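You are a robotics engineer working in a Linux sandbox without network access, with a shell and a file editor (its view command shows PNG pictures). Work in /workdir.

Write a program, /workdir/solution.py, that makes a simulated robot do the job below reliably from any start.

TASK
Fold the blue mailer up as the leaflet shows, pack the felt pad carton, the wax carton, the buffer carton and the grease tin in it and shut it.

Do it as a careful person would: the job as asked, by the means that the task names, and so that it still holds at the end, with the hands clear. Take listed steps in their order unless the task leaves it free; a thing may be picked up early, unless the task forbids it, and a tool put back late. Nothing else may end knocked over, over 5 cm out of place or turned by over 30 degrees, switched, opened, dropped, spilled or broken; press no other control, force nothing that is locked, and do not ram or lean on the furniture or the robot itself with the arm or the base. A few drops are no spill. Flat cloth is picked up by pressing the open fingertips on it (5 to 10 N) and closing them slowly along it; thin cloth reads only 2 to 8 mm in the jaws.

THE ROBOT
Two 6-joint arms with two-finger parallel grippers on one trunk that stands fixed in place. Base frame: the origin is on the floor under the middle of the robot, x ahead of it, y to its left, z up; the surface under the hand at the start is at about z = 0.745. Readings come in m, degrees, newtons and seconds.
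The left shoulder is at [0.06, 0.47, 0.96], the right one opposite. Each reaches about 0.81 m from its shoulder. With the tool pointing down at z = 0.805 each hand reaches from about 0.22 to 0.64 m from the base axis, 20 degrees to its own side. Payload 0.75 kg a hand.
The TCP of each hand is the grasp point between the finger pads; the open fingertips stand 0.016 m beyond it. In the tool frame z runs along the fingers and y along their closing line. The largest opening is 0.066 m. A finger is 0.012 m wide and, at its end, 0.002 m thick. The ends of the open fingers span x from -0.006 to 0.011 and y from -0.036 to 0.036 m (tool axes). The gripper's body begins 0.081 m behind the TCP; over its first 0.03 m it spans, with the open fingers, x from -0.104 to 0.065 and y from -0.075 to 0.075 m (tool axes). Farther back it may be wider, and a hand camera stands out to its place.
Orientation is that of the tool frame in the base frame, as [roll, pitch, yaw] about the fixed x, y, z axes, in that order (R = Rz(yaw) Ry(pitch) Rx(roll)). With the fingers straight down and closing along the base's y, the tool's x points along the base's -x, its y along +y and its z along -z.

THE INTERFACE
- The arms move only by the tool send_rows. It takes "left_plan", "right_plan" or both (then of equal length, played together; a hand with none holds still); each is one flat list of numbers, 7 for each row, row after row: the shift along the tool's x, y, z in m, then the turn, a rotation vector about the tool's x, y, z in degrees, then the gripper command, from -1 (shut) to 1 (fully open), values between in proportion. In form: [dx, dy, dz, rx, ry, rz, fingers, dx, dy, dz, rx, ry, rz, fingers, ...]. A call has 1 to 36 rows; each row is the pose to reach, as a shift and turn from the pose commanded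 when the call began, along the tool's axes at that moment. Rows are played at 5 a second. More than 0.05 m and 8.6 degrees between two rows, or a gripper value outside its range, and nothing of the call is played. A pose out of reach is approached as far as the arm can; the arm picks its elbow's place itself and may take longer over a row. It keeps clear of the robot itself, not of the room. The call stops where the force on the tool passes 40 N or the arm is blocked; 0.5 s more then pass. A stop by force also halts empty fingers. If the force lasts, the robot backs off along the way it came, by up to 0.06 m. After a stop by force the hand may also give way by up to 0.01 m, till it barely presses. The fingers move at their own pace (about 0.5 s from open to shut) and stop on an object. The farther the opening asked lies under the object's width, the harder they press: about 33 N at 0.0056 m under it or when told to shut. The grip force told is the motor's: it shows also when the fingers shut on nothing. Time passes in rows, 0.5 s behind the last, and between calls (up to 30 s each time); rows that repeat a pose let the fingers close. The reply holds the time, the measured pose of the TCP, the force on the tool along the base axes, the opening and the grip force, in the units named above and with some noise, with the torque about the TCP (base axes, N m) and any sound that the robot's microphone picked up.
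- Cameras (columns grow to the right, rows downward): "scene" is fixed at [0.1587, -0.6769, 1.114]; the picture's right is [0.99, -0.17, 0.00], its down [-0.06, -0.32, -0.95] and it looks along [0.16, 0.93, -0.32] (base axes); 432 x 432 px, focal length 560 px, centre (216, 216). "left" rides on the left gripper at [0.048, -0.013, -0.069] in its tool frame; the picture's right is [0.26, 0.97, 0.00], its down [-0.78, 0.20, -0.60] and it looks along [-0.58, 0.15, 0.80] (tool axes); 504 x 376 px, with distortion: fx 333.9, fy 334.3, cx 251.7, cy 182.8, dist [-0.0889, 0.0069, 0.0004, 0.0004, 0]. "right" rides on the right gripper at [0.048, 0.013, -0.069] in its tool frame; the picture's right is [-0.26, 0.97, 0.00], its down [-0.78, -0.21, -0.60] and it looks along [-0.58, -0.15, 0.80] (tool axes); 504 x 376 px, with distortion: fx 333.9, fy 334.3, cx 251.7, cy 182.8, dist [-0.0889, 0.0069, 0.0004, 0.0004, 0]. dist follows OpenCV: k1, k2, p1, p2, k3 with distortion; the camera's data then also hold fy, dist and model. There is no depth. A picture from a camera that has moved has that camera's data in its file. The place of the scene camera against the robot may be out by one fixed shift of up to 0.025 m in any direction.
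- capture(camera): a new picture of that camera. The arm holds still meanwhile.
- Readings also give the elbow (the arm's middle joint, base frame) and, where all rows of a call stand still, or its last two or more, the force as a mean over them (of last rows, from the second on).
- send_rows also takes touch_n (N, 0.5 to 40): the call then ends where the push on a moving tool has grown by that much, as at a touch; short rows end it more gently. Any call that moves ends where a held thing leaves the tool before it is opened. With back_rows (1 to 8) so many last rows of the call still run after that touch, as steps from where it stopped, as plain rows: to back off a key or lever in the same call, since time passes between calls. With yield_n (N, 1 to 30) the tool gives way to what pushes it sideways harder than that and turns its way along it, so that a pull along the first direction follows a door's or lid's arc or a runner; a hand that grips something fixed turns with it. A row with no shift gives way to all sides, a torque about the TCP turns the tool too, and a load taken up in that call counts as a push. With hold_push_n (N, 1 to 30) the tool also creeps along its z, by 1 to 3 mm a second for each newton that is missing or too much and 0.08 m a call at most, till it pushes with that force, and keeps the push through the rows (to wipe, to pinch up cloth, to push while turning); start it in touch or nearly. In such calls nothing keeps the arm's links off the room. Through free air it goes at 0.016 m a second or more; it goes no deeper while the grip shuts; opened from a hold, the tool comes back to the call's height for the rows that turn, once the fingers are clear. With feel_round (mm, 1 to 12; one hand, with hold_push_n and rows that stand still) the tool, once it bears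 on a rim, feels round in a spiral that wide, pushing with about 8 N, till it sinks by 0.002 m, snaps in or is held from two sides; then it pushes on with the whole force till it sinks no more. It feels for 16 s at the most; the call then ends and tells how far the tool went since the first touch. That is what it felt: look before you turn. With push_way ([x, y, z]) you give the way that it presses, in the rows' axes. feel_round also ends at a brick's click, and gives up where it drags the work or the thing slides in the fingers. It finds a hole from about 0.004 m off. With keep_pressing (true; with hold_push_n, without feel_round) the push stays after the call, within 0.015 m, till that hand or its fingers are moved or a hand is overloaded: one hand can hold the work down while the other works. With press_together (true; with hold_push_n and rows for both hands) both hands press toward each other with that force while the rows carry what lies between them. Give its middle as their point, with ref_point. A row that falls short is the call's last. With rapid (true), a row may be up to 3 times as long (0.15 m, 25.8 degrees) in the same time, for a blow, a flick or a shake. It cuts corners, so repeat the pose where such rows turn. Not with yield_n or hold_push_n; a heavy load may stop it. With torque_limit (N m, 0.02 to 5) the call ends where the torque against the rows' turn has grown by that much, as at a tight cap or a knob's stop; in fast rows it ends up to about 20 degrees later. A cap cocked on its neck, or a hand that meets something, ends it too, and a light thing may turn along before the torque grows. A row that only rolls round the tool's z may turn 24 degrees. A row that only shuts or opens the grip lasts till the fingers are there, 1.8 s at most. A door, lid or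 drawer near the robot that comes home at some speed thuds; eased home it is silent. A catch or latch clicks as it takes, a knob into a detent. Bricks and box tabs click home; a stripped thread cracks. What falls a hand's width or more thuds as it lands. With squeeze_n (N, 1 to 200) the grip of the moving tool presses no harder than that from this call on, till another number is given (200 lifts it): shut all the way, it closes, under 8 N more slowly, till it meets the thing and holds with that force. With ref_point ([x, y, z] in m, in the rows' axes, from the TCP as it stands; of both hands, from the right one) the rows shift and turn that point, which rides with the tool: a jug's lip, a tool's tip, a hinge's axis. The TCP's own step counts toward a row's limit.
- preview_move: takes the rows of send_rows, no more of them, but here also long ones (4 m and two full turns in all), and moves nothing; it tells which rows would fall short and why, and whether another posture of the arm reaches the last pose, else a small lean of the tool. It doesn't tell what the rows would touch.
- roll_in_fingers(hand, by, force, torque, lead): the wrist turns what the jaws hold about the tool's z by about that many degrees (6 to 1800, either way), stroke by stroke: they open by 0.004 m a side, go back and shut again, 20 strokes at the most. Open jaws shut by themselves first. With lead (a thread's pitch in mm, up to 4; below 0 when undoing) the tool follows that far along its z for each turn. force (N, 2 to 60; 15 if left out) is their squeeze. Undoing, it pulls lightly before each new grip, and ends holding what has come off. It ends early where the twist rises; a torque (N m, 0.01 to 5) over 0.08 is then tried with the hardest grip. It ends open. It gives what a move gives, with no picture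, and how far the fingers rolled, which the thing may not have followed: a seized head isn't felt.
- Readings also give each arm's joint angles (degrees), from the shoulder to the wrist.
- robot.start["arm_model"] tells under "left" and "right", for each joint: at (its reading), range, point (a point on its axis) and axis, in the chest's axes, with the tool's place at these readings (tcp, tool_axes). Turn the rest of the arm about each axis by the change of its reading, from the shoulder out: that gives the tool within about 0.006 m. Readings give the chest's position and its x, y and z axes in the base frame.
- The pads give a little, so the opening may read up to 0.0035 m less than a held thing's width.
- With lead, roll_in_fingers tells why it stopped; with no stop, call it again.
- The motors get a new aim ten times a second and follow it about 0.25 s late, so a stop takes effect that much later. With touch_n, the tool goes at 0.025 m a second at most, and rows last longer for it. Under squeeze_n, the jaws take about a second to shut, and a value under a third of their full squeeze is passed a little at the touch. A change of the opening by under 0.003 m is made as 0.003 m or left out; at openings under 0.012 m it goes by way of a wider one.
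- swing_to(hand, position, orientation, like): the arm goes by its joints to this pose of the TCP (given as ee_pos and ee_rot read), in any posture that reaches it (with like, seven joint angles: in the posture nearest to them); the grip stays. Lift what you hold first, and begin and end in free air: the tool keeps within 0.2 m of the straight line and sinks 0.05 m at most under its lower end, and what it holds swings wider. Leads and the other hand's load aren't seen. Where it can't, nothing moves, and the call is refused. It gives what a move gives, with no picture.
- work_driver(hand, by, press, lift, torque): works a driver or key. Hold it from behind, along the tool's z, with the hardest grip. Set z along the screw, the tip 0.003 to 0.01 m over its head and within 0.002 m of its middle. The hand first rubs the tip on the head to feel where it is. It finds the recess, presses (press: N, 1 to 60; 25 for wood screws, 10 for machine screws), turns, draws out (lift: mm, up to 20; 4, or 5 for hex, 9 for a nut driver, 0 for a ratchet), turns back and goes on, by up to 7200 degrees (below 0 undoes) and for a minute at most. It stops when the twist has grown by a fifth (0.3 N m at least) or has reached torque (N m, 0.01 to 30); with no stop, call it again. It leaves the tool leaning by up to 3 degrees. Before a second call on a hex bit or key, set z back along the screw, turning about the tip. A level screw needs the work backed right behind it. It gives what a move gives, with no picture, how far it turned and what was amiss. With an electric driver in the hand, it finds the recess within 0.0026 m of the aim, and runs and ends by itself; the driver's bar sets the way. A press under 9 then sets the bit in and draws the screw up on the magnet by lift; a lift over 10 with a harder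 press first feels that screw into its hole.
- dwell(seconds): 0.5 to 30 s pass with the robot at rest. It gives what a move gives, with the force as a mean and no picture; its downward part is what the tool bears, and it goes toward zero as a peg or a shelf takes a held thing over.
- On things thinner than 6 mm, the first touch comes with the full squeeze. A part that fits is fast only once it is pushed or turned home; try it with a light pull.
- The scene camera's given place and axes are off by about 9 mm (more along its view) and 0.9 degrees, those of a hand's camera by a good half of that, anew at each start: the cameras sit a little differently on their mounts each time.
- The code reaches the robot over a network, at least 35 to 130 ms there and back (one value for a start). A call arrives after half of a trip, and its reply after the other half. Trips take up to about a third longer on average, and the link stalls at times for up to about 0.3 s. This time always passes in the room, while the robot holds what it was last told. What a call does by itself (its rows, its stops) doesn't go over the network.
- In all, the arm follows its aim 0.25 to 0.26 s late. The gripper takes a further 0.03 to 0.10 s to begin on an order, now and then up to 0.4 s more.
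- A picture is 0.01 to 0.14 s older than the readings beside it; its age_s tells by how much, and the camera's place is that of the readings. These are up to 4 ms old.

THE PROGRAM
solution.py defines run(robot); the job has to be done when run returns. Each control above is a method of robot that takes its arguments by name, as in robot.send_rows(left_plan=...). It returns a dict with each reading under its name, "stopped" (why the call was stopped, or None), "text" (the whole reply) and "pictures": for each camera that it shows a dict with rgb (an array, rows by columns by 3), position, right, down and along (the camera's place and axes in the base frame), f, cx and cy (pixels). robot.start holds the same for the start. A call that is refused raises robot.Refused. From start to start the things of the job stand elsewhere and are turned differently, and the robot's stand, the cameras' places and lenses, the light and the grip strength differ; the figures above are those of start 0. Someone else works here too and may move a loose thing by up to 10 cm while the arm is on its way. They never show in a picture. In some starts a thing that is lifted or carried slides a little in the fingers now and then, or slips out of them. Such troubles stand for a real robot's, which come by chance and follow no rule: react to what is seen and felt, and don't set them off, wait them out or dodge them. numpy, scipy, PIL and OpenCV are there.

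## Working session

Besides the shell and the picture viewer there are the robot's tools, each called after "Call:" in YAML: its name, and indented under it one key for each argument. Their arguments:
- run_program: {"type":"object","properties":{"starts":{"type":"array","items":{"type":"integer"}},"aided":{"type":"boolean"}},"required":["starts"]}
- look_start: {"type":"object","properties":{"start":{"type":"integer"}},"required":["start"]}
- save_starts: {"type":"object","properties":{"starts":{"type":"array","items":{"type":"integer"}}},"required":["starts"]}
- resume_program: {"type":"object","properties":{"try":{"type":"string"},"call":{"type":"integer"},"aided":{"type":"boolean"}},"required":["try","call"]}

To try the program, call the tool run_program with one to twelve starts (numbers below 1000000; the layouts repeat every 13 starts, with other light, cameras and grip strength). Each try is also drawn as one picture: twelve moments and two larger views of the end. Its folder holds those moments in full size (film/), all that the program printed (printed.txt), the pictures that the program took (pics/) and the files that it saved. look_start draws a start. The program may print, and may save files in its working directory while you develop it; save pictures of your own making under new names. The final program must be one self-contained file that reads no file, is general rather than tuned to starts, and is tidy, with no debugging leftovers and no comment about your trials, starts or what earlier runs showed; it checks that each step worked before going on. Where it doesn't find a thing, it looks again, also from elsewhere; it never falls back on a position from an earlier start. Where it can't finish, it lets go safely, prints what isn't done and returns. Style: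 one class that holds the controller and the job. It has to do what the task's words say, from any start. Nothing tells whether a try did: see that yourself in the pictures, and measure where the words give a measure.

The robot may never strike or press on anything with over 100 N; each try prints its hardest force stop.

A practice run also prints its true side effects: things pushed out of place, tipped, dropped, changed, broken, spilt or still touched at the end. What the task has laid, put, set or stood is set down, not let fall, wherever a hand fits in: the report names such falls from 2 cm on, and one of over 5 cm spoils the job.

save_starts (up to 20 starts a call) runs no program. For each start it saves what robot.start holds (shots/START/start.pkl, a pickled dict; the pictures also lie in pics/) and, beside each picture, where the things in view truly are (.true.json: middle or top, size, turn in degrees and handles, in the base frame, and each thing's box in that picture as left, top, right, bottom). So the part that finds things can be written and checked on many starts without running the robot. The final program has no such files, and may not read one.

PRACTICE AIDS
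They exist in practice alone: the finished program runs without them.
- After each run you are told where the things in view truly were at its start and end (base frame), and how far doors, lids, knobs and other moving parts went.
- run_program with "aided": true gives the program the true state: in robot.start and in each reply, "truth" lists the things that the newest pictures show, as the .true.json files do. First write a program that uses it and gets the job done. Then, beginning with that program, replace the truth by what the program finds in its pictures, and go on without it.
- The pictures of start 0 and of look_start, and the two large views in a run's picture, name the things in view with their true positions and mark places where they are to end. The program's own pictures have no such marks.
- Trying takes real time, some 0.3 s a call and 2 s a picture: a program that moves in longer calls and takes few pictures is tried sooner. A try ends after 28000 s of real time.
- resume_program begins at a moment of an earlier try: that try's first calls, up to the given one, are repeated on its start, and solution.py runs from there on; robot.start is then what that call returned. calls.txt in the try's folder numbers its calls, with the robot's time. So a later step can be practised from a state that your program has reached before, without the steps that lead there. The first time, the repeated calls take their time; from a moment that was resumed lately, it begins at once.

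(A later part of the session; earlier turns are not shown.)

```bash
cd /workdir; cat dev/devx.py dev/j.sh dev/mk2.sh; tail -30 solution.py
```

```text
import pickle,time,sys,copy,base64,zlib
KEEP=('offset','mount','balance','things','holder','home','spots','table_end','step','holdname','eye','bias','slack','force','opening','sent','joints','place','angles','obstacles')
ABBR={'front wall':'fw','back wall':'bw','lid':'lid','flap':'flap','base':'base'}
for sd in HANDS:
    for k,v in {'back ear':'be','front ear':'fe','wing':'w','outer wall':'ow','wall top':'wt','inner wall':'iw'}.items(): ABBR[sd+' '+k]=sd[0]+v
FULL={v:k for k,v in ABBR.items()}
def tname(n): return 'base' if n=='blue mailer' else n[12:].replace('lid wing','wing').replace('tuck ','') if n.startswith('blue mailer') else None
CEN={'base':(0,0),'back wall':(94.1,0),'front wall':(-93.9,0),'lid':(186.5,0),'flap':(275.5,0)}
for sd,sg in SIDE.items():
    for k,v in {'back ear':(92.6,127.6),'front ear':(-92.6,127.6),'wing':(187,116.3),'outer wall':(0,135.9),'wall top':(0,171.7),'inner wall':(0,207.1)}.items(): CEN[sd+' '+k]=(v[0],sg*v[1])
class Dev(MailerPacker):
    def __init__(s,robot):
        if STATE: pics=robot.start.get('pictures'); robot.start['pictures']={h:'x' for h in HANDS}
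        super().__init__(robot)
        if STATE: robot.start['pictures']=pics
        s.caps=[]; s.seen={}; s.fake=type(robot).__name__=='Fake'; np.set_printoptions(suppress=True,linewidth=200)
        s.states={}; s.trace=False; s.obs=[]
        if s.fake: robot.owner=s
        s.step=-1
        if STATE:
            s.__dict__.update(pickle.loads(zlib.decompress(base64.b64decode(STATE)))); hn=getattr(s,'holdname',None); s.hold=hn and (getattr(s,hn[0]),*hn[1:]); s.keep()
        if STATE and s.fake:
            robot.q={h:s.joints[h] for h in HANDS}; robot.c={h:[s.sent[h][0]/1000,s.sent[h][1]] for h in HANDS}; robot.g={h:s.opening[h]/33-1 for h in HANDS}; s.last=robot.rep()
    def truth(s):
        T={tname(t['name']):t for t in s.last.get('truth') or []}
        s.tru={**getattr(s,'tru',{}),**{k:t['now'] for k,t in T.items() if k in PANELS and 'now' in t}}
        return {k:t['now'] for k,t in T.items() if k in PANELS and 'now' in t},(np.array([T['base']['centre'][0]*1000,T['base']['centre'][1]*1000,T['base']['yaw']+90]) if 'base' in T else None)
    def view(s,c,data=None):
        if data=='x': return {'pose':None}
        if data is not None: return super().view(c,data)
        r=s.robot.capture(camera=c); s.last={**s.last,'truth':r.get('truth')}; v=super().view(c,r['pictures'][c])
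        v['truth']=s.truth(); v['t']=s.last['time_s']; s.keep()
        return v
    def observe(s,views,hinges=()):
        if s.fake: return True
        rec=dict(views=[{**{k:x for k,x in v.items() if k!='rays'},'rgb':cv2.imencode('.png',v['rgb'].clip(0,255).astype(np.uint8))[1]} for v in views],hinges=hinges,place=s.place.copy(),angles=dict(s.angles),offset=copy.deepcopy(s.offset),mount=copy.deepcopy(s.mount))
        ok=super().observe(views,hinges); A={}; P=None
        for v in views: A.update(v['truth'][0]); P=v['truth'][1] if v['truth'][1] is not None else P
        rec.update(true=A,trueplace=P,outplace=s.place.copy(),out=dict(s.angles)); s.obs.append(rec); s.keep()
        print('@%.0f obs%d'%(s.last['time_s'],len(s.obs)-1),'%.2f'%s.discord(s.mailer_misfit(views)),'%.0f,%.0f,%.0f'%tuple(s.place),'' if P is None else 'e%.0f,%.0f,%.0f'%tuple(s.place-P),*['%s=%.0f'%(ABBR[k],a)+('(%.0f)'%A[k] if k in A and abs(A[k]-a)>2.5 else '' if k in A else '?') for k,a in s.angles.items() if k in hinges or abs(A.get(k,a)-a)>4 or abs(a-rec['angles'][k])>4])
        return ok
    def keep(s):
        s.holdname=s.hold and (s.hold[0].__name__,*s.hold[1:])
        s.states[s.last['time_s']]=copy.deepcopy({k:getattr(s,k) for k in KEEP if hasattr(s,k)})
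    def play(s,*a,**k):
        try: super().play(*a,**k)
        finally: s.keep()
    def follow(s,h,targets,pace=12,rest=1,rapid=False):
        if not s.trace or len(targets)<3: return super().follow(h,targets,pace,rest,rapid)
        for i in range(0,len(targets),s.trace):
            super().follow(h,targets[i:i+s.trace],pace,rest if i+s.trace>=len(targets) else 0); s.show(h,min(i+s.trace,len(targets)))
    def cal4(s):
        s.offset={'left':np.array([0.68,0.65,-0.65,-3.04,1.9,-1.74]),'right':np.array([2.5,1.68,-1.55,-7.36,0.78,-2.97])}
    def at(s,x,y,hd,**A): s.place=np.array([x,y,hd],float); s.angles.update({FULL[k]:v for k,v in A.items()})
    def rehome(s,dz=8):
        for h in HANDS:
            p,R=s.pose_of(h,s.read_joints(h)); q=s.joints_for(h,p+[0,0,dz],R,s.read_joints(h)); p,R=s.aim(h,q,np.zeros(3))
            s.opening[h]=min(66,s.last[h+'_width']*1000)
            s.last=s.robot.swing_to(hand=h,position=(p/1000).tolist(),orientation=Rotation.from_matrix(R).as_euler('xyz',degrees=True).tolist(),like=np.insert(q,2,0).tolist()); s.sent[h]=(p,R); s.joints[h]=q
    def cap(s,c,tag=''):
        r=s.robot.capture(camera=c); s.caps.append(dict(cam=c,tag=tag,pic=r['pictures'][c],truth=r.get('truth'),read={k:v for k,v in s.last.items() if k not in('pictures','truth','arm_model')},place=s.place.copy(),angles=dict(s.angles))); s.last={**s.last,'truth':r.get('truth')}; s.keep(); return r
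    def sync(s,pose=True):
        T={tname(t['name']):t for t in s.last.get('truth') or []}; T={k:t for k,t in T.items() if k in PANELS}
        for k,t in T.items():
            if 'now' in t: s.angles[k]=t['now']
        def known(k): return k=='base' or (k in T and known(PANELS[k][0]))
        F=s.fold(s.angles); K=[k for k in T if known(k) and (k=='base' or T[k]['centre'][2]<.80)]
        if len(K)<3 or not pose: return
        A=np.array([F[k][0]@[*CEN[k],1.5]+F[k][1] for k in K])[:,:2]; B=np.array([T[k]['centre'][:2] for k in K])*1000; a=A-A.mean(0); b=B-B.mean(0)
        hd=np.degrees(np.arctan2((a[:,0]*b[:,1]-a[:,1]*b[:,0]).sum(),(a*b).sum())); s.place=np.array([*(B.mean(0)-s.about(2,hd)[:2,:2]@A.mean(0)),hd])
    def ang(s):
        o=''
        for t in s.last.get('truth') or []:
            k=tname(t['name'])
            if k=='base' and s.seen.get('M')!=(t['centre'],t['yaw'],t['tilt']): s.seen['M']=(t['centre'],t['yaw'],t['tilt']); o+=' M%d,%d,%g'%(t['centre'][0]*1000,t['centre'][1]*1000,t['yaw']+90)+(' t%g'%t['tilt'] if t['tilt'] else '')
            if k in ABBR and 'now' in t and abs(t['now']-s.seen.get(k,0))>1: s.seen[k]=t['now']; o+=' %s=%.0f'%(ABBR[k],t['now'])
        return o
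    def show(s,h,tag=''):
        if s.fake: return
        e=(s.pose_of(h,s.read_joints(h))[0]-s.pose_of(h,s.joints[h])[0])@s.about(2,s.place[2]); f=lambda v:','.join('%.0f'%x for x in v)
        print(*(['@%.1f'%s.last['time_s']] if isinstance(tag,str) else []),tag,h[0],f(s.fingertip(h)),'e',f(e),'F',f(np.array(s.last.get(h+'_mean force',s.last[h+'_force']))@s.about(2,s.place[2])),'w%.1f'%(s.last[h+'_width']*1000),s.ang(),*[l for l in s.last['text'].split('\n') if 'sound' in l.lower() or 'click' in l or 'heard' in l])
    def choose(s,hand,stages,*a,**k):
        s.stg=stages; return super().choose(hand,stages,*a,**k)
    def worst(s,hand,stop,stage):
        other=HANDS[hand=='left']; C={**s.obstacles,other:s.hand_cloud(*s.pose_of(other,s.joints[other]),s.opening[other])}
        for n,(R,t) in s.fold({**s.angles,**(stage['angles'] or {})}).items():
            p=s.panel_points[n]@R.T+t; C[ABBR[n]]=s.to_base(p[p[:,2]>6])
        o=[]
        for n,p in C.items():
            if len(p):
                l=(p-stop[0])@stop[1]; f,b=s.hand_distance(*l.T,stop[2]); o+=[(b.min(),n+':b%s'%np.round(l[b.argmin()]).astype(int))]+([] if FULL.get(n,n) in stage['touch'] else [(f.min()+5,n+':f')])
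        return ' '.join('%s %.0f'%(n,g) for g,n in sorted(o)[:2])
    def note(s,hand,way,gaps,cost):
        if not s.fake: return
        def d(R):
            R=s.about(2,-s.place[2])@R; az=np.degrees(np.arctan2(R[1,2],R[0,2])); t=np.degrees(np.arccos(min(1,-R[2,2]))); M=s.lean(az,t,0).T@R
            return '%.0f/%.0f/%.0f'%(az,t,-np.degrees(np.arctan2(M[1,0],M[0,0])))
        print(sys._getframe(3).f_code.co_name[:9],hand[0],'q5 %.0f'%way[0][4][4],'cost %.0f'%cost,'gap',*['%.0f'%min(g,40) for g in gaps],'|',*[d(way[i][1]) for i in sorted({0,len(way)//3,2*len(way)//3,len(way)-1})],*([s.worst(hand,way[np.argmin(gaps)],s.stg[np.argmin(gaps)])] if min(gaps)<10 else []))
    def pinch(s,h,a,b,sq=200):
        if s.fake: return s.grip(h,0,3,sq)
        return super().pinch(h,a,b,sq)
    def survey_goods(s,n):
        if s.fake: return
        super().survey_goods(n); T={t['name'].replace('spares ',''):t for t in s.last.get('truth') or []}
        print('@%.0f board'%s.last['time_s'],s.things['board'].round(),'end %.0f'%s.table_end,*[k[:4]+str((s.things[k][:2]-np.array(T[k]['centre'][:2])*1000).round()) for k in ['board',*n] if k in T])
    def note_trouble(s):
        import traceback
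        print('   at',*['%s:%d'%(f.name,f.lineno) for f in traceback.extract_tb(sys.exc_info()[2])[1:] if f.name not in('<lambda>',)])
        if s.fake or getattr(s,'strict',False): raise KeyboardInterrupt
    def job(s,first=None,last=99):
        if s.step<0: s.lay_out(); s.step=0; s.keep()
        first=s.step if first is None else first
        for i,st in enumerate(s.steps()):
            if first<=i<=last:
                s.step=i; print('==',i,st[0],'@%.0f'%s.last['time_s']); s.see_to(*st)
def run(robot):
    s=Dev(robot)
    try: exp(s)
    except (RuntimeError,KeyboardInterrupt) as e:
        print('ERR',e); s.cap('scene'); print(s.ang())
        if s.fake: raise
    finally: pickle.dump(s.obs,open('obs.pkl','wb')); pickle.dump(s.states,open('states.pkl','wb')); pickle.dump(s.caps,open('caps.pkl','wb')); pickle.dump([({}, {k:v for k,v in s.last.items() if k!='pictures'})],open('log.pkl','wb'))
def explain(s,hand,stage):
    J=s.joints_for(hand,stage['position'],stage['axes'],1)
    for i,q in enumerate(J):
        R=s.about(2,-s.place[2])@stage['axes'][i]
        print('f',np.round(R[:,2],2),'cam',np.round(R[:,0],2),'q',np.round(q),s.worst(hand,(stage['position'][i],stage['axes'][i],stage['opening']),stage))
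class Loose(Dev):
    """Plans only: hands jump to their targets."""
    def read_joints(s,h): return s.joints[h] if hasattr(s,'joints') and h in s.joints and hasattr(s,'log') else super().read_joints(h)
    def play(s,h,rows,rest=1,**k): s.joints[h],s.opening[h],s.force[h]=rows[-1]
    def follow(s,h,T,pace=12,rest=1,rapid=False):
        q=T[-1][4] if len(T[-1])>4 else s.joints_for(h,*T[-1][:2],s.joints[h])
        if np.isfinite(q).all(): s.joints[h]=q
        s.opening[h]=T[-1][2]
    def travel(s,h,t,rest=1): s.follow(h,[t])
    def note(s,hand,way,gaps,cost):
        if s.loud: super().note(hand,way,gaps,cost)
        s.log.append((sys._getframe(2).f_code.co_name if sys._getframe(2).f_code.co_name!='choose' else sys._getframe(3).f_code.co_name,cost,min(gaps)))
    def score(s,f,loud=False):
        s.log=[]; s.loud=loud
        try: f()
        except RuntimeError as e: s.log.append(('X',999,-99))
        return ' '.join('%s:%.0f/%.0f'%(n[:4],c,g) for n,c,g in s.log if n!='park')
#!/bin/bash
# j.sh LAST [RUN [CALL]] : job build up to step LAST; PRE = python lines run before the job; NODRY skips the dry run
cd /workdir; (sed "s/    s.job(None,LAST)/    ${PRE:-pass}; s.job(${FIRST:-None},$1)/" dev/ej.py) > /tmp/ej.py; dev/mk2.sh /tmp/ej.py $2 $3 > /tmp/o.txt; tail -${N:-1} /tmp/o.txt | cut -c1-190
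#!/bin/bash
# mk2.sh experiment.py [RUN [CALL]] -> solution.py (dev build, with the controller state of that moment inlined), then dry run
cd /workdir; cat s/[0-8]*.py dev/devx.py "$1" > solution.py
python3 - $2 $3 <<'P' >> solution.py
import sys,glob,pickle,base64,zlib,os
st=''
if len(sys.argv)>1:
    d=glob.glob(f'/workdir/runs/{sys.argv[1]}' if '_' in sys.argv[1] else f'/workdir/runs/{int(sys.argv[1]):03d}_*')[0]; L=[l.split() for l in open(d+'/calls.txt') if l.split()[0].isdigit()]
    c=sys.argv[2] if len(sys.argv)>2 else L[-1][0]; c=[l[0] for l in L if int(l[0])<=int(c) and l[-1]!='capture'][-1]; t=[float(l[1]) for l in L if l[0]==c][0]
    if os.path.exists(d+'/states.pkl'):
        S=pickle.load(open(d+'/states.pkl','rb')); t2=max(float(l[1]) for i,l in enumerate(L) if int(l[0])>=int(c) and all(m[-1]=='capture' for m in L[int(c):i+1])); k=max(x for x in S if x<=t+.06); st=base64.b64encode(zlib.compress(pickle.dumps(S[k]))).decode(); print('state at',k,'for',os.path.basename(d),'call',c,'time',t,file=sys.stderr)
print(f'STATE={st!r}')
P
ulimit -v 5000000; python3 -u dev/dry2.py ${START:-4} $2 2>/tmp/err || grep -v "^ *[~^]*$" /tmp/err | tail -${TB:-3}
        s.opening[h]=T[-1][2]
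    def travel(s,h,t,rest=1): s.follow(h,[t])
    def note(s,hand,way,gaps,cost):
        if s.loud: super().note(hand,way,gaps,cost)
        s.log.append((sys._getframe(2).f_code.co_name if sys._getframe(2).f_code.co_name!='choose' else sys._getframe(3).f_code.co_name,cost,min(gaps)))
    def score(s,f,loud=False):
        s.log=[]; s.loud=loud
        try: f()
        except RuntimeError as e: s.log.append(('X',999,-99))
        return ' '.join('%s:%.0f/%.0f'%(n[:4],c,g) for n,c,g in s.log if n!='park')
def exp(s):
    if s.fake:
        s.seek_blank=lambda:s.at(360,341,26); s.calibrate=lambda n:True; s.table_end=-400; s.mark('board',np.array([453,-15,-11.]),*BOARD)
        def sg(n):
            b=s.things['board']
            for (k,g),(u,v) in zip(GOODS.items(),((-98,0),(-30,0),(36,0),(106,42))):
                if k in n: s.mark(k,np.r_[s.to_base([u,v,0],b)[:2],b[2]+90],*g[:2],27)
            s.mark('board',b,*BOARD)
        s.survey_goods=sg
        pe=s.pry_ear
        def pry(h,e,p): pe(h,e,p); s.angles[f'{h} {e} ear']=12
        s.pry_ear=pry; ck=s.click_side
        def cl(h): ck(h); s.clicked=True
        s.click_side=cl
        def li(n):
            for k in n: s.mark(k,np.r_[s.to_base([*SLOTS[k],0])[:2],s.place[2]],*GOODS[k][:2],21)
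            return []
        s.look_inside=li
    s.trace=2; s.lift_wall('left','back',112); s.trace=0; s.survey('back wall','left back ear'); s.job(None,0)
STATE='eJyVnHlcTO37x6NVoRAl9ISyRUS0WOYiJSpLC4WkvbSqmamZaVaSKImIUKFCEi12mVSElCVCSBIKyZoQfm1nrjo1z/P99Yd4zzn3fM57rvtzJq95xZPadW2NRNsXO3ZcpIy/u3uQGzW29e9SPm7u1NjIIX403wCGjqOLf6Cbji/Nh+rlFBjoxIiN7OsY6Obi7xdEDaS5UGN3xkZKtx0ZGynr59p+yM5Yc4mwWONezrHhsVax48x7mcuExXrKRkq7UhkBbq2n9HY3iI3Y3P6oZGSvWbGLFy9e9Lflq+0PcwlqrHOE8RTVLF+b+SfOCTcY3d53K+wW5U34BuHk09eEedx+tlGcR8ItqT4V/1g3UD5JvFMY90kBYltOi5QO9PLwpMZ6ynj2aU3hqdA5w6CWVW+mJE4P0U+laO6eEQGT/ISjlgr2DPA5Lvx+y6ZBo189ZQmz6Pyvza+Ez5LUPJZzFPNaV6VFSvv60/zaBHlKil+bcftDVb8zHyjHCq/O7H1QIs9e3y4mDSTz0u9sfJOw+QrFQDAgVCI3lLKz/+uVWiNPClvX9lQVv96ivsc99SyqhXMmKroFylVTdn0wt67R+C302a69ZEBYIUVFacJWtV0vKBPTzsT4yZdR2g0Eubj5uf2LgaHz6Q8MXmvmFUU5+uZ/fS1cyWqYvunl4Lw7NzbJNz55IdQpHMl5cqVKaBnUr8/WxfeF7QZknZ18nPxc3MQ5kGz5h1LLK6uHr6ynck+va98ESgBFQoJHsXy0kSLOQOtqs1qOpecFth07+6ig/dhJ4o+V6U9tO/bG2g2U9swyVE8vP4+gtrmWdvZ3CnTtQYtkuxZV50CvL7f9QiF548JXbumeeW27g+fWPlb9nGnu7m6BGi5OgVR/v39ZpeWcvBdeTGg9d9Agj9ZVkk4cs2lfRdHdzYeqEeDk+r+tk+zJb11nbW2oV+s6UJDUsY68R6CbU5CbBtXrP5ZIunyK1rpEUv/6da1L8F68XtqxRLBTyP+UQsIxjtO6RFX2onYnVR0pWvR6+vu4ugXGEpsuUsrT37enySOWW7ptxI8JU0IhcPFkM8fXE9oVQ4di6aAAf2r7ayXl7OTiLWadlhnzMvivGVMN7tXebiXt3yTkOr63P5N7oL9fTx3Ruv6GlrPjO86+3HHWz7/tX+2X3Yfq5Ozj5ujm1zJNUpEyQS4tGyOwpdbaxv8/ohnLHaAWytB/BubFbmo5KlIqiOoW0NKXkXKtLv2cWvSNi5QL8PJzdG55gWM9Axd9bDk1sk+rEI1gJx+fWHPXFtGSbox/3Yitsu/sT/9tHbAA6jQkT25sHpeXaDPN+WzAsrZC6+Esc8lNbeeZrRgT5bVzwx2K9DlZldTbtcKFlTZfwwKrhQ4ln6Pr336gWF2wElxh3KSkKpc9SxYWULIm9z8d42Yk1DYcKFyp+lJ46MPMirgTdW1bsGVJMZu7NeHI1Wl54+sXgONt+QXPNbRByrXsdkzUfydsOE4PijW7IzxwJW3Ln7u1wmX1myeyWdXC768Ltdd//kDRmNNPz1r9ptDpQ1Z8YUCBcJLh1+IAvrpQ8GH85GHDXwoV30gVHUgjEtJaxs3LKei/ur1gmHr4tLUlwlvL7yineVVTvlx5e+pCUC1FI2mep2vAM2HQ9wTXITPuCQ2aJ8uO2Zv9n90u8f/86rgPBfm0bo1/yfo/DKHo2T8KxXynkL7/j1fT7Xyx63dcjbt/4L/fUW53lJA4I+LGS/x5eh13dFn/ADe/lrtD+7MvgKW8todbFtzuudNYTvQkrdu0ZUSC3MTf/ol5zr9eqpY1KhR2X7VP+erOhiW0wyHpY7fBf80zTVbLxmdLnXBBxnjmxPkvhFdPDt9RNeausN9tiaqBRdeErC/P5+isqqEsaPjs7CZTK+xrsChrgnc1pdjRd/mc1BfChMcF/k+XvRT+945bLq0NVUl0GJZ7W/emwAHyx9w682zrpv9MuMBg8A2fvxVC22vpS15FvaWUpI/yHuf0kHLtnt2rnJB3FMOUbE11vVLK1Yf7HIZpPqP8GRWbY5x2jxLc51Z0jE4VxTF8yIZlv+qExI6TWefv5Uf91z3X8gpO+VMx5g3PfGpeymodpduWs2Dlp9kX++nbgsZfo6xDX42haljgt9337OGyQPpjQt1A+LcpbV1PtdqJdWPNUkifYVMSY7IYKnRY0dKLLCGBm37/92G9PIXl1tX2WXpAM9kXMOiSc8dtTjqgZc+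Ju639T9tN1dxPMflpWTAkzLxIN/fwhgwNbTUl/qj2G5+Mk5+Hj5voztdS+wuI6YuUb7tVtTd/+2BmS3HLKHbVlPb7R6cbQ/vDFLWTFw3KjwrbH5b08XLteEBC76Zav3F/5nTcd9x9nAI6Htmmt29Y8g3fjhX7t77/12h/WreW+1r7MbsGHvx14T7xrP3ajml7ajzkvY7BC886XegI1nZIcOsGa3+4IG3HdqV9OzqCKbY97E+jtryn6pQ+YdvjvSPnPO3yNK0Pa1D9ibSyhaqDjtUXdFnHy8+v6zol3Pk6+10uEge1vT3pdk1uNaer/D8fI667/SDSRdEHn4Wyl687jpFvP6bTVan4Vgwcm5ne8bhS++PdLitz7e5k+y+1XZ+JdF27irOkE0cT19WxUrcLUzbO199wOV/YUUt9/J2DqE4uxPTI+rg5ufu49fDWxpLZq2MzzwsY3fKGJmaf5MbQMDhn+Tn9n2s20DZsZuHQxi+ReG0HbybxzZvb+axNXfm4iHYeSuLXO/glEvfc0rE+ictt7Vg/vCs/2sFDSdwssmN9Eq/t4M0kvjmqY/3NpPzbOtYn8esd/BKJe0ZDV5/2Ynzai/FpL8anvRif9mJ82ovxaS/Gp70Yn0R+sk8iP9knkZ/sk8hP9knkJ/sk8pN9rhHjc40Yn2vE+FwjxucaMT7XiPG5RozPNWJ8EvnJPon8ZJ9EfrJPIj/ZJ5Gf7JPIjz6fjmGUK7506uazC+/kswvv5LML7+SzC+/kswvv5LML7+SzC+/ks2t+9Nk1P/rsmh99ds2PPrvmR59d85N8urj27JPgZJ8EJ/skONknwck+CU72SXCyT4KTfYryk3yK8pN8ivKTfIryk3yK8pN8ivKT59NdzHy6i5lPdzHz6S5mPt3FzKe7mPl0FzOf7mLmk8hPnk8iP3k+ifzk+STyk+eTyE+eTyI/eT69xMynl5j59BIzn15i5tNLzHx6iZlPLzHz6SVmPon85Pkk8pPnk8hPnk8iP3k+ifzk+STyk+fTW8x8eouZT28x8+ktZj69xcynt5j59BYzn95i5pPIT55PIj95Pon85Pkk8pPnk8hPnk8iP3k+/cTMp5+Y+fQTM59+YubTT8x8+omZTz8x8+knZj6J/OT5JPKT55PIT55PIj95Pon85Pkk8qNPv52z3oWvD+jmswvv5LML7+SzC+/kswvv5LML7+SzC+/kswvv5LNrfvTZNT/67JoffXbNjz675kefXfOTfGau79knwck+CU72SXCyT4KTfRKc7JPgZJ8EJ/sU5Sf5FOUn+RTlJ/kU5Sf5FOUn+RTlJ/n8FNizT4KTfRKc7JPgZJ8EJ/skONknwck+CU72KcpP8inKT/Ipyk/yKcpP8inKT/Ipyk/yqUvt2SfByT4JTvZJcLJPgpN9Epzsk+BknwQn+xTlJ/kU5Sf5FOUn+RTlJ/kU5Sf5FOUn9yetZ58E79aftJ59Erxbf9J69knwbv1J69knwbv1J5Gf3J9EfnJ/EvnJ/UnkJ/cnkZ/cn0R+cn/Se/ZJ8G79Se/ZJ8G79Se9Z58E79af9J59ErxbfxL5yf1J5Cf3J5Gf3J9EfnJ/EvnJ/UnkJ/dncM8+Cd6tP4N79knwbv0Z3LNPgnfrz+CefRK8W38S+cn9SeQn9yeRn9yfRH5yfxL5yf1J5Cf3J6NnnwTv1p+Mnn0SvFt/Mnr2SfBu/cno2SfBu/UnkZ/cn0R+cn8S+cn9SeQn9yeRn9yfRH5yfzJ79knwbv3J7Nknwbv1J7NnnwTv1p/Mnn0SvFt/EvnJ/UnkJ/cnkZ/cn0R+cn8S+cn9SeQn9yerZ58E79afrJ59Erxbf7J69knwbv3J6tknwbv1J5Gf3J9EfnJ/EvnJ/UnkJ/cnkZ/cn0R+cn+G9uyT4N36M7RnnwTv1p+hPfskeLf+DO3ZJ8G79SeRn9yfRH5yfxL5yf1J5Cf3J5Gf3J9EfnJ/cnr2SfBu/cnp2SfBu/Unp2efBO/Wn5yefRK8W38S+cn9SeQn9yeRn9yfRH5yfxL5yf1J5Cf3J7dnnwTv1p/cnn0SvFt/cnv2SfBu/cnt2SfBu/UnkZ/cn0R+cn8S+cn9SeQn9yeRn9yfRH70eXZhwrcCO143n114J59deCefXXgnn114J59deCefXXgnn114J59d86PPrvnRZ9f86LNrfvTZNT/67Jqf5LNJjM8mMT6bxPhsEuOzSYzPJjE+m8T4bBLjs0mMzyYxPpvE+GwS47NJjM8mMT738Hv2SXCyT4KTfRKc7JPgZJ8EJ/skONknwck+RflJPkX5ST5F+Uk+RflJPkX5ST5F+Uk+DQQ9+yQ42SfByT4JTvZJcLJPgpN9Epzsk+Bkn6L8JJ+i/CSfovwkn6L8JJ+i/CSfovwkn4/E+CQ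42SfByT4JTvZJcLJPgpN9Epzsk+Bkn6L8JJ+i/CSfovwkn6L8JJ+i/CSfovzR7R9MW9z9UzlrRJ/KuaMhIWE9+FFi7yoBXEmxlIcyp7y2s7eHg2ma05PxZQJwHJBo+BJcRNyA8m7IsmsCaA796Lkpw1XEJ96nWoWcF0B87dw944e7i7i615+oxHQB6NvsLLoV4SHiA/6E37iWKIAHwppG/++eIi61c4D0hx0CCNSeMWaQ2zoR/z52HwzeJACluHDbM/e8RfztJc3QWQwBnOj9eKM9+Ir4s2UZZ118BLDIb0JO8wk/Eb/zWv/LFkcBfH2f++l2vwARL2Bd0cmyEkDBIfeIg4XIzyiZr3tsIoAddoojg1jrRfxYyv0UCUMBrO1/7tz8qYEibvFZeHfXBgHkbN5dsigRfVLCF/bLpQvA6uub5vq+6HPq8DKzGi8BNDgaToxhok+tzNUbFRwEEFm8ZZVerZuIq5q+Fk5dKoAJ+k+3PLRFnwpP/H/ZGwvg+qFJF5gF6POP/48Z/BkCcOvPrRuhiz4/SW0IPDpeAJLMO6pXEtBnzd6+GbeHCyDp1Ugz177o86HO7rpGRQHMWRYULMtEnzcL/tFSlxTAk0uFqWlv/EX8kt2xtSaNfJilrPAuNQ19nqqfut+njg8KN7MFIU7o85Dg0sOdT/lQwV2ttkgVfZrePiI5fqwAjng/327rjT4NXXUpS9UEMP/hlLymR844hz8uMIP7CaB6nqBhnyn6/Gfb/DMJEgLgZpSpU3LQ58DRpZ+ufuHDCDWtxdUj0af0uRWT6l/z4WIYnR0WjT6bLF54Klfwwe5TUfq43144hy/WJc8s4UPj6qFPi9ehz2f0r8+d8/iw8/o6Bf9HPjiHCpxhW7L5MEXvktFAU/RZkCS7IjOVD6WJ/dadzkafZ6bH7Hi0lw9nwk5apG9Hn8duqpX+jeTDxpl2NewF6HO/Y3KfsTw+WH+SCF3yBzmkR0+/dJMP8YvH2azVR59T5w5d/zKXDwYXGBskU9CnVvmhdPlMPjzQKs5KHYg+Vb0n1uom8yEwZnj1Qh76VJA4M9o+jg9Kv30H1Ne74xzGUhx5W/hwwlMI21ehz0/jb8QfYfPB/L5SwLQb6LPmslV5aQAfainOieUz0OdD66cDGl34sOl4dikjGX3erHWzHLGCD6NVpP8MH4g+c9kNm+cv4sMVwfJJeVz0eWogo9B7Nh8mf7fOyKSjz8NHekvsnMKHP+nNJhsmobfdsyJnXhjNhxLnlGc2NcgNI4I9lvjxIUp3vYq3JPqcqN7rMN2JDxMO5Jv2X48+/8neUnnAhg/X5ZTpmZXYAwPNlNWuLuCDG9UtxcYCfUo/O2D73ogPklVn7n8/jz6b1o+NGaTDhyRzOal9Y9HnO5nMW0Yj+TDnrP20ObvQZ+U+IzlnZT48HXXc+UVv9Hl3SqFxhCwfGNuaYzYGoM/Cq5bcUz95MOSn5ZWxldgDZ1Y+vPCwngc5bokfb5qjz2MNaxv/VPHgmGeT4tnV6HP/xre6Y+7zIFj94JHNg9Bb9FCqr2URD0zvL6SsvIl8mrvj3uoBfOApX6ig3V4r4mN+1d7vI80HdZ6C/NDZ6HPo9kAl3ZZ3uRffrTa8lIY++2o1m9u944HdigxPR1X0+ed8WDi3kgeN+X/jem9Cn58WKxak3uXBTp1lRSlfsAdqXu75U1LIA934Q41mTujzYcgoo29neVAq/VXrfSn26s1+6bThx3ngs97ENnoW+sw9ND3TOIEHfZ7t3jg1DX2e0he+XxfDgyNmtdkPVNDn4Vtm43Zs5MGoiv3rL81Dn7ud7rmcD+bBp2iTPtt+II9oXJVYtY4HeSYfkhxPoc+JxguKaad5EPi9dwJvH/r859EdmQNHeaDkYlMyug/6HOi7cl7hPh5klKY0X6OjT+neNex323hgbvRde10N9kDTbt/zAwU8qEsxW9XPCn2+0/7+1ZDGg00D4recEqLPyjzeFCdPHmiy3523noQ+79rK+2xexYMrtbPqGuPRZ+HbnUdOLuaBo8021Xg59HmWO+Jl+VweNAufL5hNR59pykfU/+jxIF5bN7jqJfbA/mNTVmqN48F+87llV8aht+g5F3ZZDOPBul5v1+18jlxQZnw3qD8PDM/u6O22G32O0Zj8W86eB+4V5k5bPdDn0NPnDKZY8EDS9MB2nQfYA30XzaOuoPDgYOYH4d156PNvZfFJzlQezBkBDdRT6PNzkO27FC0ePN0co66qjj5fyT0fU6LKA8bXasuLW9HnowOezl8VeKCyVo+95gf2wC63mpn6f7iQUxyW3ssDfbKiv2eF1XDBSv/hk+T72ANO5+Un3L/JhYZD4xTM5qHPBS9HHByVyYWo/kyjdyfR58R+uqrr47gwOPeVXlF/9DZ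Qf360kM2FmsBtt/ZcRd60doVMf1cuZI3Td10Xij4pPyetMfjBBbvcWM3d09CnlubcB5uec6Fx3Gtrw4PoU2GxjcWDq1yIjdXf8LQ/+vwU7FEwOp0LuhIRWdxQ9PnwINMocAcXSr0rXox6iz1wqTgqMy+ECz4PtQdcW4E+D31LGqfoyIU+xmzwuoo+N/+Tk+hgwoUjGaX+faehT7+FRUPStbkwX00j8WQS+rQJqoj6OYAL1WHrS636o0+jA/VSC5s4wPuU//sbC31qFEmExlVyYISD8qS9ddgD0p8GfXlVyAGHmqk6CcfR5zu1sev0jnNgYvyTq/7O6HNqzu8ra4ALcXDx9ty/jiKuWqlkeGIMF+oUJqvM90Wff2Q1T/3qy4VNwTzTNxXYAzW6+mMXfeGA5su7tC1m6PPmqkUJex5zIH/x6JRJZ9DnqTCHwW+EHHC8QL1/ZzT63H0yIHJ6Kgeata5JUmPQJ+vxBsmNkRyIj1GZpvIXe8BJMo55L5AD+r89nS/4oM8Fk9I+adhz4IHnhRiHCuyBSStyPf0pHAi8r3BFwgx9DuLfeZ6rxQElcPh4+DT6/JH2cnnfvhwot30YfTgGfVbebyxZ+ZkNqQq8sTSzTvvdr0QrLJwDbBnL5Svi0GffPVX7y3w58PRDcMViQ/T56cqXQaNsOMBceaPP51T0+fCdzNYAIw6oXFMz3KWMPnMHq/UWanAgR9fH00CAPg9TJjH6yXLA6kBu3JMGdxGP8IKPq+rZ0CCnWMRxQJ/+O6090srYEEVd2ziyGH3a5LpXNp1nw4SqTK2rBujT6A3DdkESG66bS9p6pqJPjQFRt3ZtYoP7WZuNCsroU2ZmknGNDxskR6dmZ/DR53vX7AtTrdmwtIj16Wgw+ry37Zou35AN/7A1I5g66HPouAMRx0vZ4HKr8qnPZPT5d9kpiZ85bLh9N++AvTT6fMUqCDbbxwaf2QNLmgPRZ3FK+YfdfDbIH3NpTqzCHsi8Xef2yoMNR5RPaxsvRp+7fzQ/nbaYDSY8mVWvL6LP0NFKNgI9NlS/W7ElYjz6dLYcXXxHjQ28FcfOT4xDn2bBM+b904sNIwp+1t6WQp86Bxee930TChd1LFSDAtGncvHqKZdKQsEu/sCCIVXYAz+++h+RzwmFRukG+nlL9PlcfYO6fXwo3DTQsM5wQJ9XzXbvOsILhT0frr/lKqPPvtU+9XcHs2HhjgAXQdEaEf+swHPVaA6F/Jw+Tq53sVcfTd/5xK86FBw1Vm2XpaDPy46pVrnXQ+H31nRhWjr6PBxx/obCyVCI//77g6Ua+ozIvgUrd4WCgcsS9U/h6NP/2fOzR1mh8KA0yTL2G/aArewXne9OoRBk9DlU3wV9ztSVSTUxCwWlVOP0ijvYqyNXDR0RqxMKGQN2PWHPQZ8yYRNjq5VDwZz9Wn5kOvp8n0FR0P3FgrpafaPCoejz3iMrAfcFC4zTCnOyjdHnud7uP0qKWDBwra9F2E/kf/fNWta0OhR07Hq/jXNEn6+uLrluahwKp+OsNP0PoM/iBmfKrvGhYCWZbD1QAX1mDqWfeakYCh/9vglOh6DPOOOISVMbWRBVYZpl9xp7gO27P5n3lAXapnte/LJGn85xJ4fdzmfB9cw6pcQr6NPsSv6OEcdY4D5iJsybjD513j3o4xPNAsmISP9X+9Gn8uA63gUaC5K+PkvYLI8+f85p/i63mgVz1k4u1Q5Bn1Weiv4r5rHgaTHvd+kr7IFrO0a9ThnHgkvDvIacH4/ejl+a7vC1Pwu23h2QsaUK+RfbvqfVk1mgrB4bcOK7g4g/5v4z0XcLC44y971heKHPy8emHr4YwAKT1++HjHiIPZBcZqImv4IFL5fNMc2bjz63/LaLsZvNAl5uNM0lC30GjPWROzKaBerjXyTLaKDP5cu43G99WHAxdur9Y1HocxZrR6PxRybYS2yUtPyFPTAqJcV3RzkTGr0fTP3oiT5lb5+rqbrEhNiHY5x3lmMP1DcVr5p8mAm6xiExM+ajz7JRz++xI5hQmnEj73Em+jxv8XnhLX8mzIjqF3JZEb0l0qWvqC1ngrTxGcXt15C/VnyqavKOCT9fan3Pj0aftwwbonfeZUK8Q03axunoM9Olt2z1WSYY3JheMfYw+oyLGsyZksCEcr3wPsVK6JN9dtw3zkYmBCU9MvDjoE+XFzN9StYxYUDfCZ4D3mMPLFRY8nLYMiZkBLPicuzRp85055Xr9Jlg8fLWtRVF6FPZkXb33Agm1C1Wb/yphz5/bt5sJivFhE0X/LUSDqHPqqx9Qtu3DNAcc8VmrhL6vPY0Y0byHQbkxwzcWMNGn+ky+Sc+n2GA42+X7PB32AM7pjzQnHuAAZyclet3paPPxzeOh3pPZULVsbPsR2PRp/D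L5S/nVZmwDSb5RfdCnykj7q2T+8sA7XTOgan+6HPLglcvlr9iwHWVO7cePMUeCFjfZJdSzAD3DSObQxahz+X7FO58yWSAVEOg9vBz6HPWVfUF8/Yw4ODKwpVCLfQ5qkH38nYOAyjXBm9x3ok+5YaaTH/uyoCnuh7npXuhzw/z7NInmTOAceBc7VE/9Hnfx3t0qC4DVPrIq1o8xR44v5sTf1OFATnUVQsaFqLPxLyYAUP/hIBVVTp9x1n0GfY2ebNHTQg0af29F78Dfd7awKqKYTDgmv9CqQ/C1SKedWLbiipHBvRa8N5Zbx/e9/c8PFiqY8oA9eiitbNnok9Or9Mm7IkMuPRTdXvVUfTpqn39UvFABti7rxNuGII+F9k+mab2IwQa7178MGYj+pzC/ZDm+TwEYmf3U7/5yV3EBx/rNers1RCYemyNpa8j+vx1T3mvdHoI3FY+FapUgr36onmsks2OEPDh9UrPNkKfRWNmhh8KCQH591ZPlh9FnyeWLv7zcU0IHF2RLP9zMPrcwXSiUUxCwKTgm+GBDegzJJn6Pko7BNbHHdZLCkGfwtnm88/lhUD69CdbJO3QZ4rHmosyR0LgTV9O3cJp6HNrzPqptlEhMCBQSdNMFn2uv7jx2OGgEMh45mT9joo+V7yK0/hsHwIWC7MF26qxB2YpHo8DCIG6HKks3aXoc5Th5f7RY0IgXGP5i/u56FPO5W7Ys74hoBl5RClEG31+iKxp1v4SDPnfmyjD9qLP+2e+BzEfB4OjyyL/yzLo80KV/LvrwmD4XbovwYmKPpPk1Z1VUoMh3qi+RKoae2CTnu5jt8hgMEid8/vIEvTpvWb+0pzAYHgnZ7Y7ZQ36zP6udrRSNgR2/PIZMPTjKpzDkTr/TPoQDCX3FAMci/G+zzGfu5t1PxikbO3fWJVhD7jSbPrdvBAMB/PShjQC+lyU6LFR9WAwUCY2m+zNQJ9TbjB/uYcHw9M4S9qs4ehzyJeowNO+wcCUTEx+HoE+m4cfrJO0CQYV/49lgu/YA9WmOWutjILhdMVcyTFu6LMooOhhkkYwWJnunHrjHvbAifiKxQ0ywfAxs8bJB9DnzsL6q7Pr6RA1YkaMYgb6ZHyQmB1ZRocJEeF5WcPQp6Oqck7FeTq4Mt9/T5uPPlMz3ypILwmGkCt/4nQ2o8/IJ78F1tODIXvPwUaqC/oMlB7w8+CwYPiufyjNIRF92k3WXP+xVzDEHv7yWKIf+pxjr187p5YOUxVN+iQz0efoDYsco0rpcJu522BBLfZAnxMO5U9y6OD7+o3HW1v02VAeYDlhHx3krQzjogrQ5wOJjYUhfDoczd1ybYou+rwwIW5mkQcdTMY//VaWgD6TbNKyBi+mw8vYSVrBfdHnJk7ueFc9OvAkuDZqTPTpc/ROUpYaHdR97mzIfYM9YHXvpUqvXnSofLfd/tQE9LnX+4K/9m46OIRvV5+vgT65u0peM0LpsGfNNPaWX3ifchNWOVx3psNbtXe+nt7oc1Hdl/tDFtIhfNOsAwqPsQemDJK1cJtMB83PUbcyTNHnkNlqBdmD6ZDv8PzXshz02ew+yah3Mw3W3pii/W0k+qzeDplLq2nwW0+wck80+rx+wXpc4nUa7Esqi5j5G3sgo8Y9sT6DBgZ9tc5XrkOfsf2ZQ2btokF5ML2W/wh7gGEQFbWFRYOgl0UqWqbo09E5SeqxEw2UlgxdcD0bfZpEZrPGmtFghcP0i6eV0GeU1payZc9oMN9yVIr9uZU4h0sOLEoqoAFX86pk0k70acc4deXDMRo8+z1NN0gffc45XGAwezsNmF5ha4ekoE/NkvKTW+k0UH1QHn1+IPqU/143pmI1DU7DOOFqHvr8qPH7wDhjGlinMz78rcceKF+kNDh4PA0+qhSPOLwKfV6ijo68qkiDbRuGW5reQJ8HE2ZIKjdSQbvBN7RuBvoMv76Q6fyUCjdWCo9HJqNP38+rP53Kp4L7NaUnkweiT+vhAZ5/j1JBaqqzfBkXfRqabnhuGU2FgweyDen12AO85/b6IZo0GD8oR9t/Kfp07+ObcU2eBq5vl285rY0+LabxtAZ/osKdqtCvbEn0qeuwc7/LQyr4WpSOHrkefaqEpw7KyqWC/Ll/rAsrsQd+nzq/RSKZCkdHrxd4WKDPlxW3ei3ZQgWT6PxM+Qvo84ZUVciBACq8/DnoxYmx6DND50vDu+VU4Lm7KS3bhT5j7WQ8jGZTQf3eGcrX3uiTKRhauXk0FS7NlvOPC0Cfa9Mn2j7sQwX7Y/YJRpXYA6bllFtaH4OgUfl4yTPzTv9fKmFtTC0PglheczPvPPoM3Dt+X4I3FRQfm2RtrLXHOSyYNbB+GRUWnapVKi7A+/6c+iURMw2oEBa+1X9AIt73NVVcJLaoU2H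tZJU32rPRp/xcevAjKSr8jvcccjsNfX5cF/FhzLsg2CdzwSRQFX2Wx+53o90NAoNABdrgTZ3+v/TyyacFZ4Og/Nnq5HNf3EX8UG2+9cCEIAhamFG2ygl9hg8sv7l2YxAMOP23999S7FXfWXVzT64LggyNZVMPzUKf1u7N534vDQKLyENOJmno02C74hQL/SCo+/5le60K+lS/MOpI/IggCHcxydsahj7bPvVg2/335qiLPvTQW0Jike85nR9+LNg7MOXw6ZKOF1tjM8jYnD648A4TbvTfZ1uUjDzfKEs5XpcJTfIxso9ZyNkjT4a/3cGAcbLh599aITeUS/9p9DUE7CTZ3s3jkU+5JA+hYSzYT71btjfAS8TfH5LNvvWaCbcCisKOL0B+JEJqzAgzJvzyydXPVUfuEtBrr++xlh9CvLLrSr95irj6ij8Kl+UZsMrt2L6qW8iHKDgs+7uPBYnlvyU5g5Df+2RfuOQ3E27f+3I6+q2HiEc9Wq6ftIYJf0rrPA5eQb5QaJ32UcgAneLnQ7P3IJdKXTpi7kgGrCl6UFzoj7zZ/qSzIIsFhwwm6DmfcRfxs5D+4N4gFtzT03gdFIU8aOwxs9E0JvTWHbInzBW5Tv/Ui0HlDNCd1HdR3Ezkb78e0inUZ4DT+N7NRwcirz7aiyp9gwUp8ctdTe3dRPxA9J/XthNY8GC3xRC7Kcjt6b/sU7e2/LC9c951L1nkyg5NtxrfM0Av2oDJqnQV8TvG3ygLFjPAdavOxKjTyIu+W4dtfs6Co82C2AnNLiK+oXJp0yNgwaOmENNZZcjnXLX0Hn+ICXLf/Jos05D/PL6okiHJBP1PrmmOfORndixYdrPlhz2P+pWr19shbxv61d2HfjQx9GaSEhJzh01LPveWD2u+/fL9MMFPdHJB4jDZgDg+mIfHl2n+9RVxE02pdWPn88FgqKHhqjLk14++v1X5kQeaxx8mxBxBvmjSg8m7D/BgwGy61HUW8gmK4d7VjXw4GLdT6/o5HxFP3+lfuvcwH7aNn7r1TyRyHVU73WVL+cC8eOejnhPyU/shVu43Dzws/Zd7T0c+beT478JjPLB53u/SwT7IB0k+mdpXUgA1htrPDpp6i/iu8IJdBSf5cKf4xrxHashV+qY3MVfzIdfB82j/Bty0e7fHrprahw9pDTL9TQqQDx/Mvlx3mgdx/JQgVhzy5kadn9MVBTDmaX4s6z5uWg5LxaH+Ih8G+Tn9zDyKXKL7b91s44KNtaNWD+ZDfUzCVfVlyKX63A0blM+DitGztW21kNe8FVxxHCYAL85KC1tn3OQe/t6aKtf5sFzpR+bWGcjrvliHl1L5YHwoTiVfHrl3yKy3YSNbP5kyg91UiZu5vlnTcnYpD4Zfu1+tk428pLJ8c8RYAaRrfJac/NFdxJe6CN/BfT7szdru5VaI/N6bI4ubeHzYNH/y7X17kNv4bM88OYkPgeUlevd8kJd/DFH2qOCBo6dPvNxc5GfuTViaPU0ADfkRF+U4uGkNVgzKXlfFh6c240ZSrJBffPJr8KgoPlx/fW0TbQzy2WtrQh4b8uF0iNv74z9xMwtrbj3Z/poHh+SlrKpLkbdtNpfum20osdnsWu4w26fv2a7oQgf3ve9TOSa42SR2xVr7FtPgQRR7xNbruEn8v24fUjyNBsaC/rFx5sgrraMej9tPhSx6onxyKQ63ZXbE/k0tt/WR3lP4p5Yht7+4xDbiIB3m272aaDSk06ZVs1B904cO2Rb0w6Z78Xh9ptmT+YE0GDVXVs16OPIjj+cnHKqgQut1OCbiJhliONdJwpgKf8ePl/UZhbz1fMkqOoxSqcz69hp5TJLks7VmdIhR8B/fex1yie6/J7bdg2Oz8/ChtDYfwwKQV15u0mLyqVBZOzJq7Bcc+rfXLleGqgdDr/Jyg8yzeLz9mIsHKzbRIeCmx8lcI+Q3ws66GjTQ2ta7mYvrGLzKHrt7Ba3Nazl0ugPPP/X2i7Dl7d8RtUEvC3CTtHpsXB0Mz2NvX/bZjMePSg90t7lKh8URa6czFJC3Xn/WJDrksj8dD9uG60h4e79X3E0D7UDBqB0DkLfm9v1DhXj3QXsTYnGztQ3fuu7Dp0kM39qWpnfPGW8h0Y8LqaXejCVXcQg4c14abNzAgUHF7vMmHUQed32/ltxPNvCKnBQU2MhPWi0fGBnAhvcFq+/X2iHfkG3PGzOaCzaXsjymU3Fo9s8e5Ju2lwNXzp2YMmgp8pyiW/Y6ShzQOX30x0dt5CXLNplmbWJDfObh/FJZ5ElZETkWhlzonfbDdthoHJrzs4wP3jnJAb/Ur+o//uCLeu9ac5TNGA48OdTwprwC+dulZ5iP9rPBLPHtqZwzyC9nnq8NXMKFk3Ewv9c9fJHKZwY9aLzKgeG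xM/s9P4G84erEfOYsDkRsn1F+KQK53NLXGX+y2PAtUjcx3g35k1N1w/e6ccEhLHzqGx6+qF+NDvcZ8ZQDN/mCX4Wrkfe9uroxyYoDMzjswkMGyLWWDHmpeYMNh5khUTxl5E0nhy4TsrigEFSqUTIZh2OAUdls488cCPa/UZemgHxCYeSEIk8O1HgXZm1+4y7i8xabqpg/Z8MyTyHLvQD5kJMLw17FcOHc2sGK2ZXYlDqGkoFeclzQclB6tP0C8gUFl9bUcziww17hoN9u5Gst6ebrv7Hhj63MOotA5NMyGOcVjnLBffHq33uisFktDKalRqtz4d6iFdfoXshd89/vGLSLA5QFVtE2JsjZFqncOAUOpBtb2k0diXzZiWP1upe5oDzr8DvOLHyb5KXvUnFajws8g4Sc1arIBVeGFxke50C93l620VdnEY83L8/OHcmBlbqxpqp3kLf9ik6azv8BTzJygg=='
```

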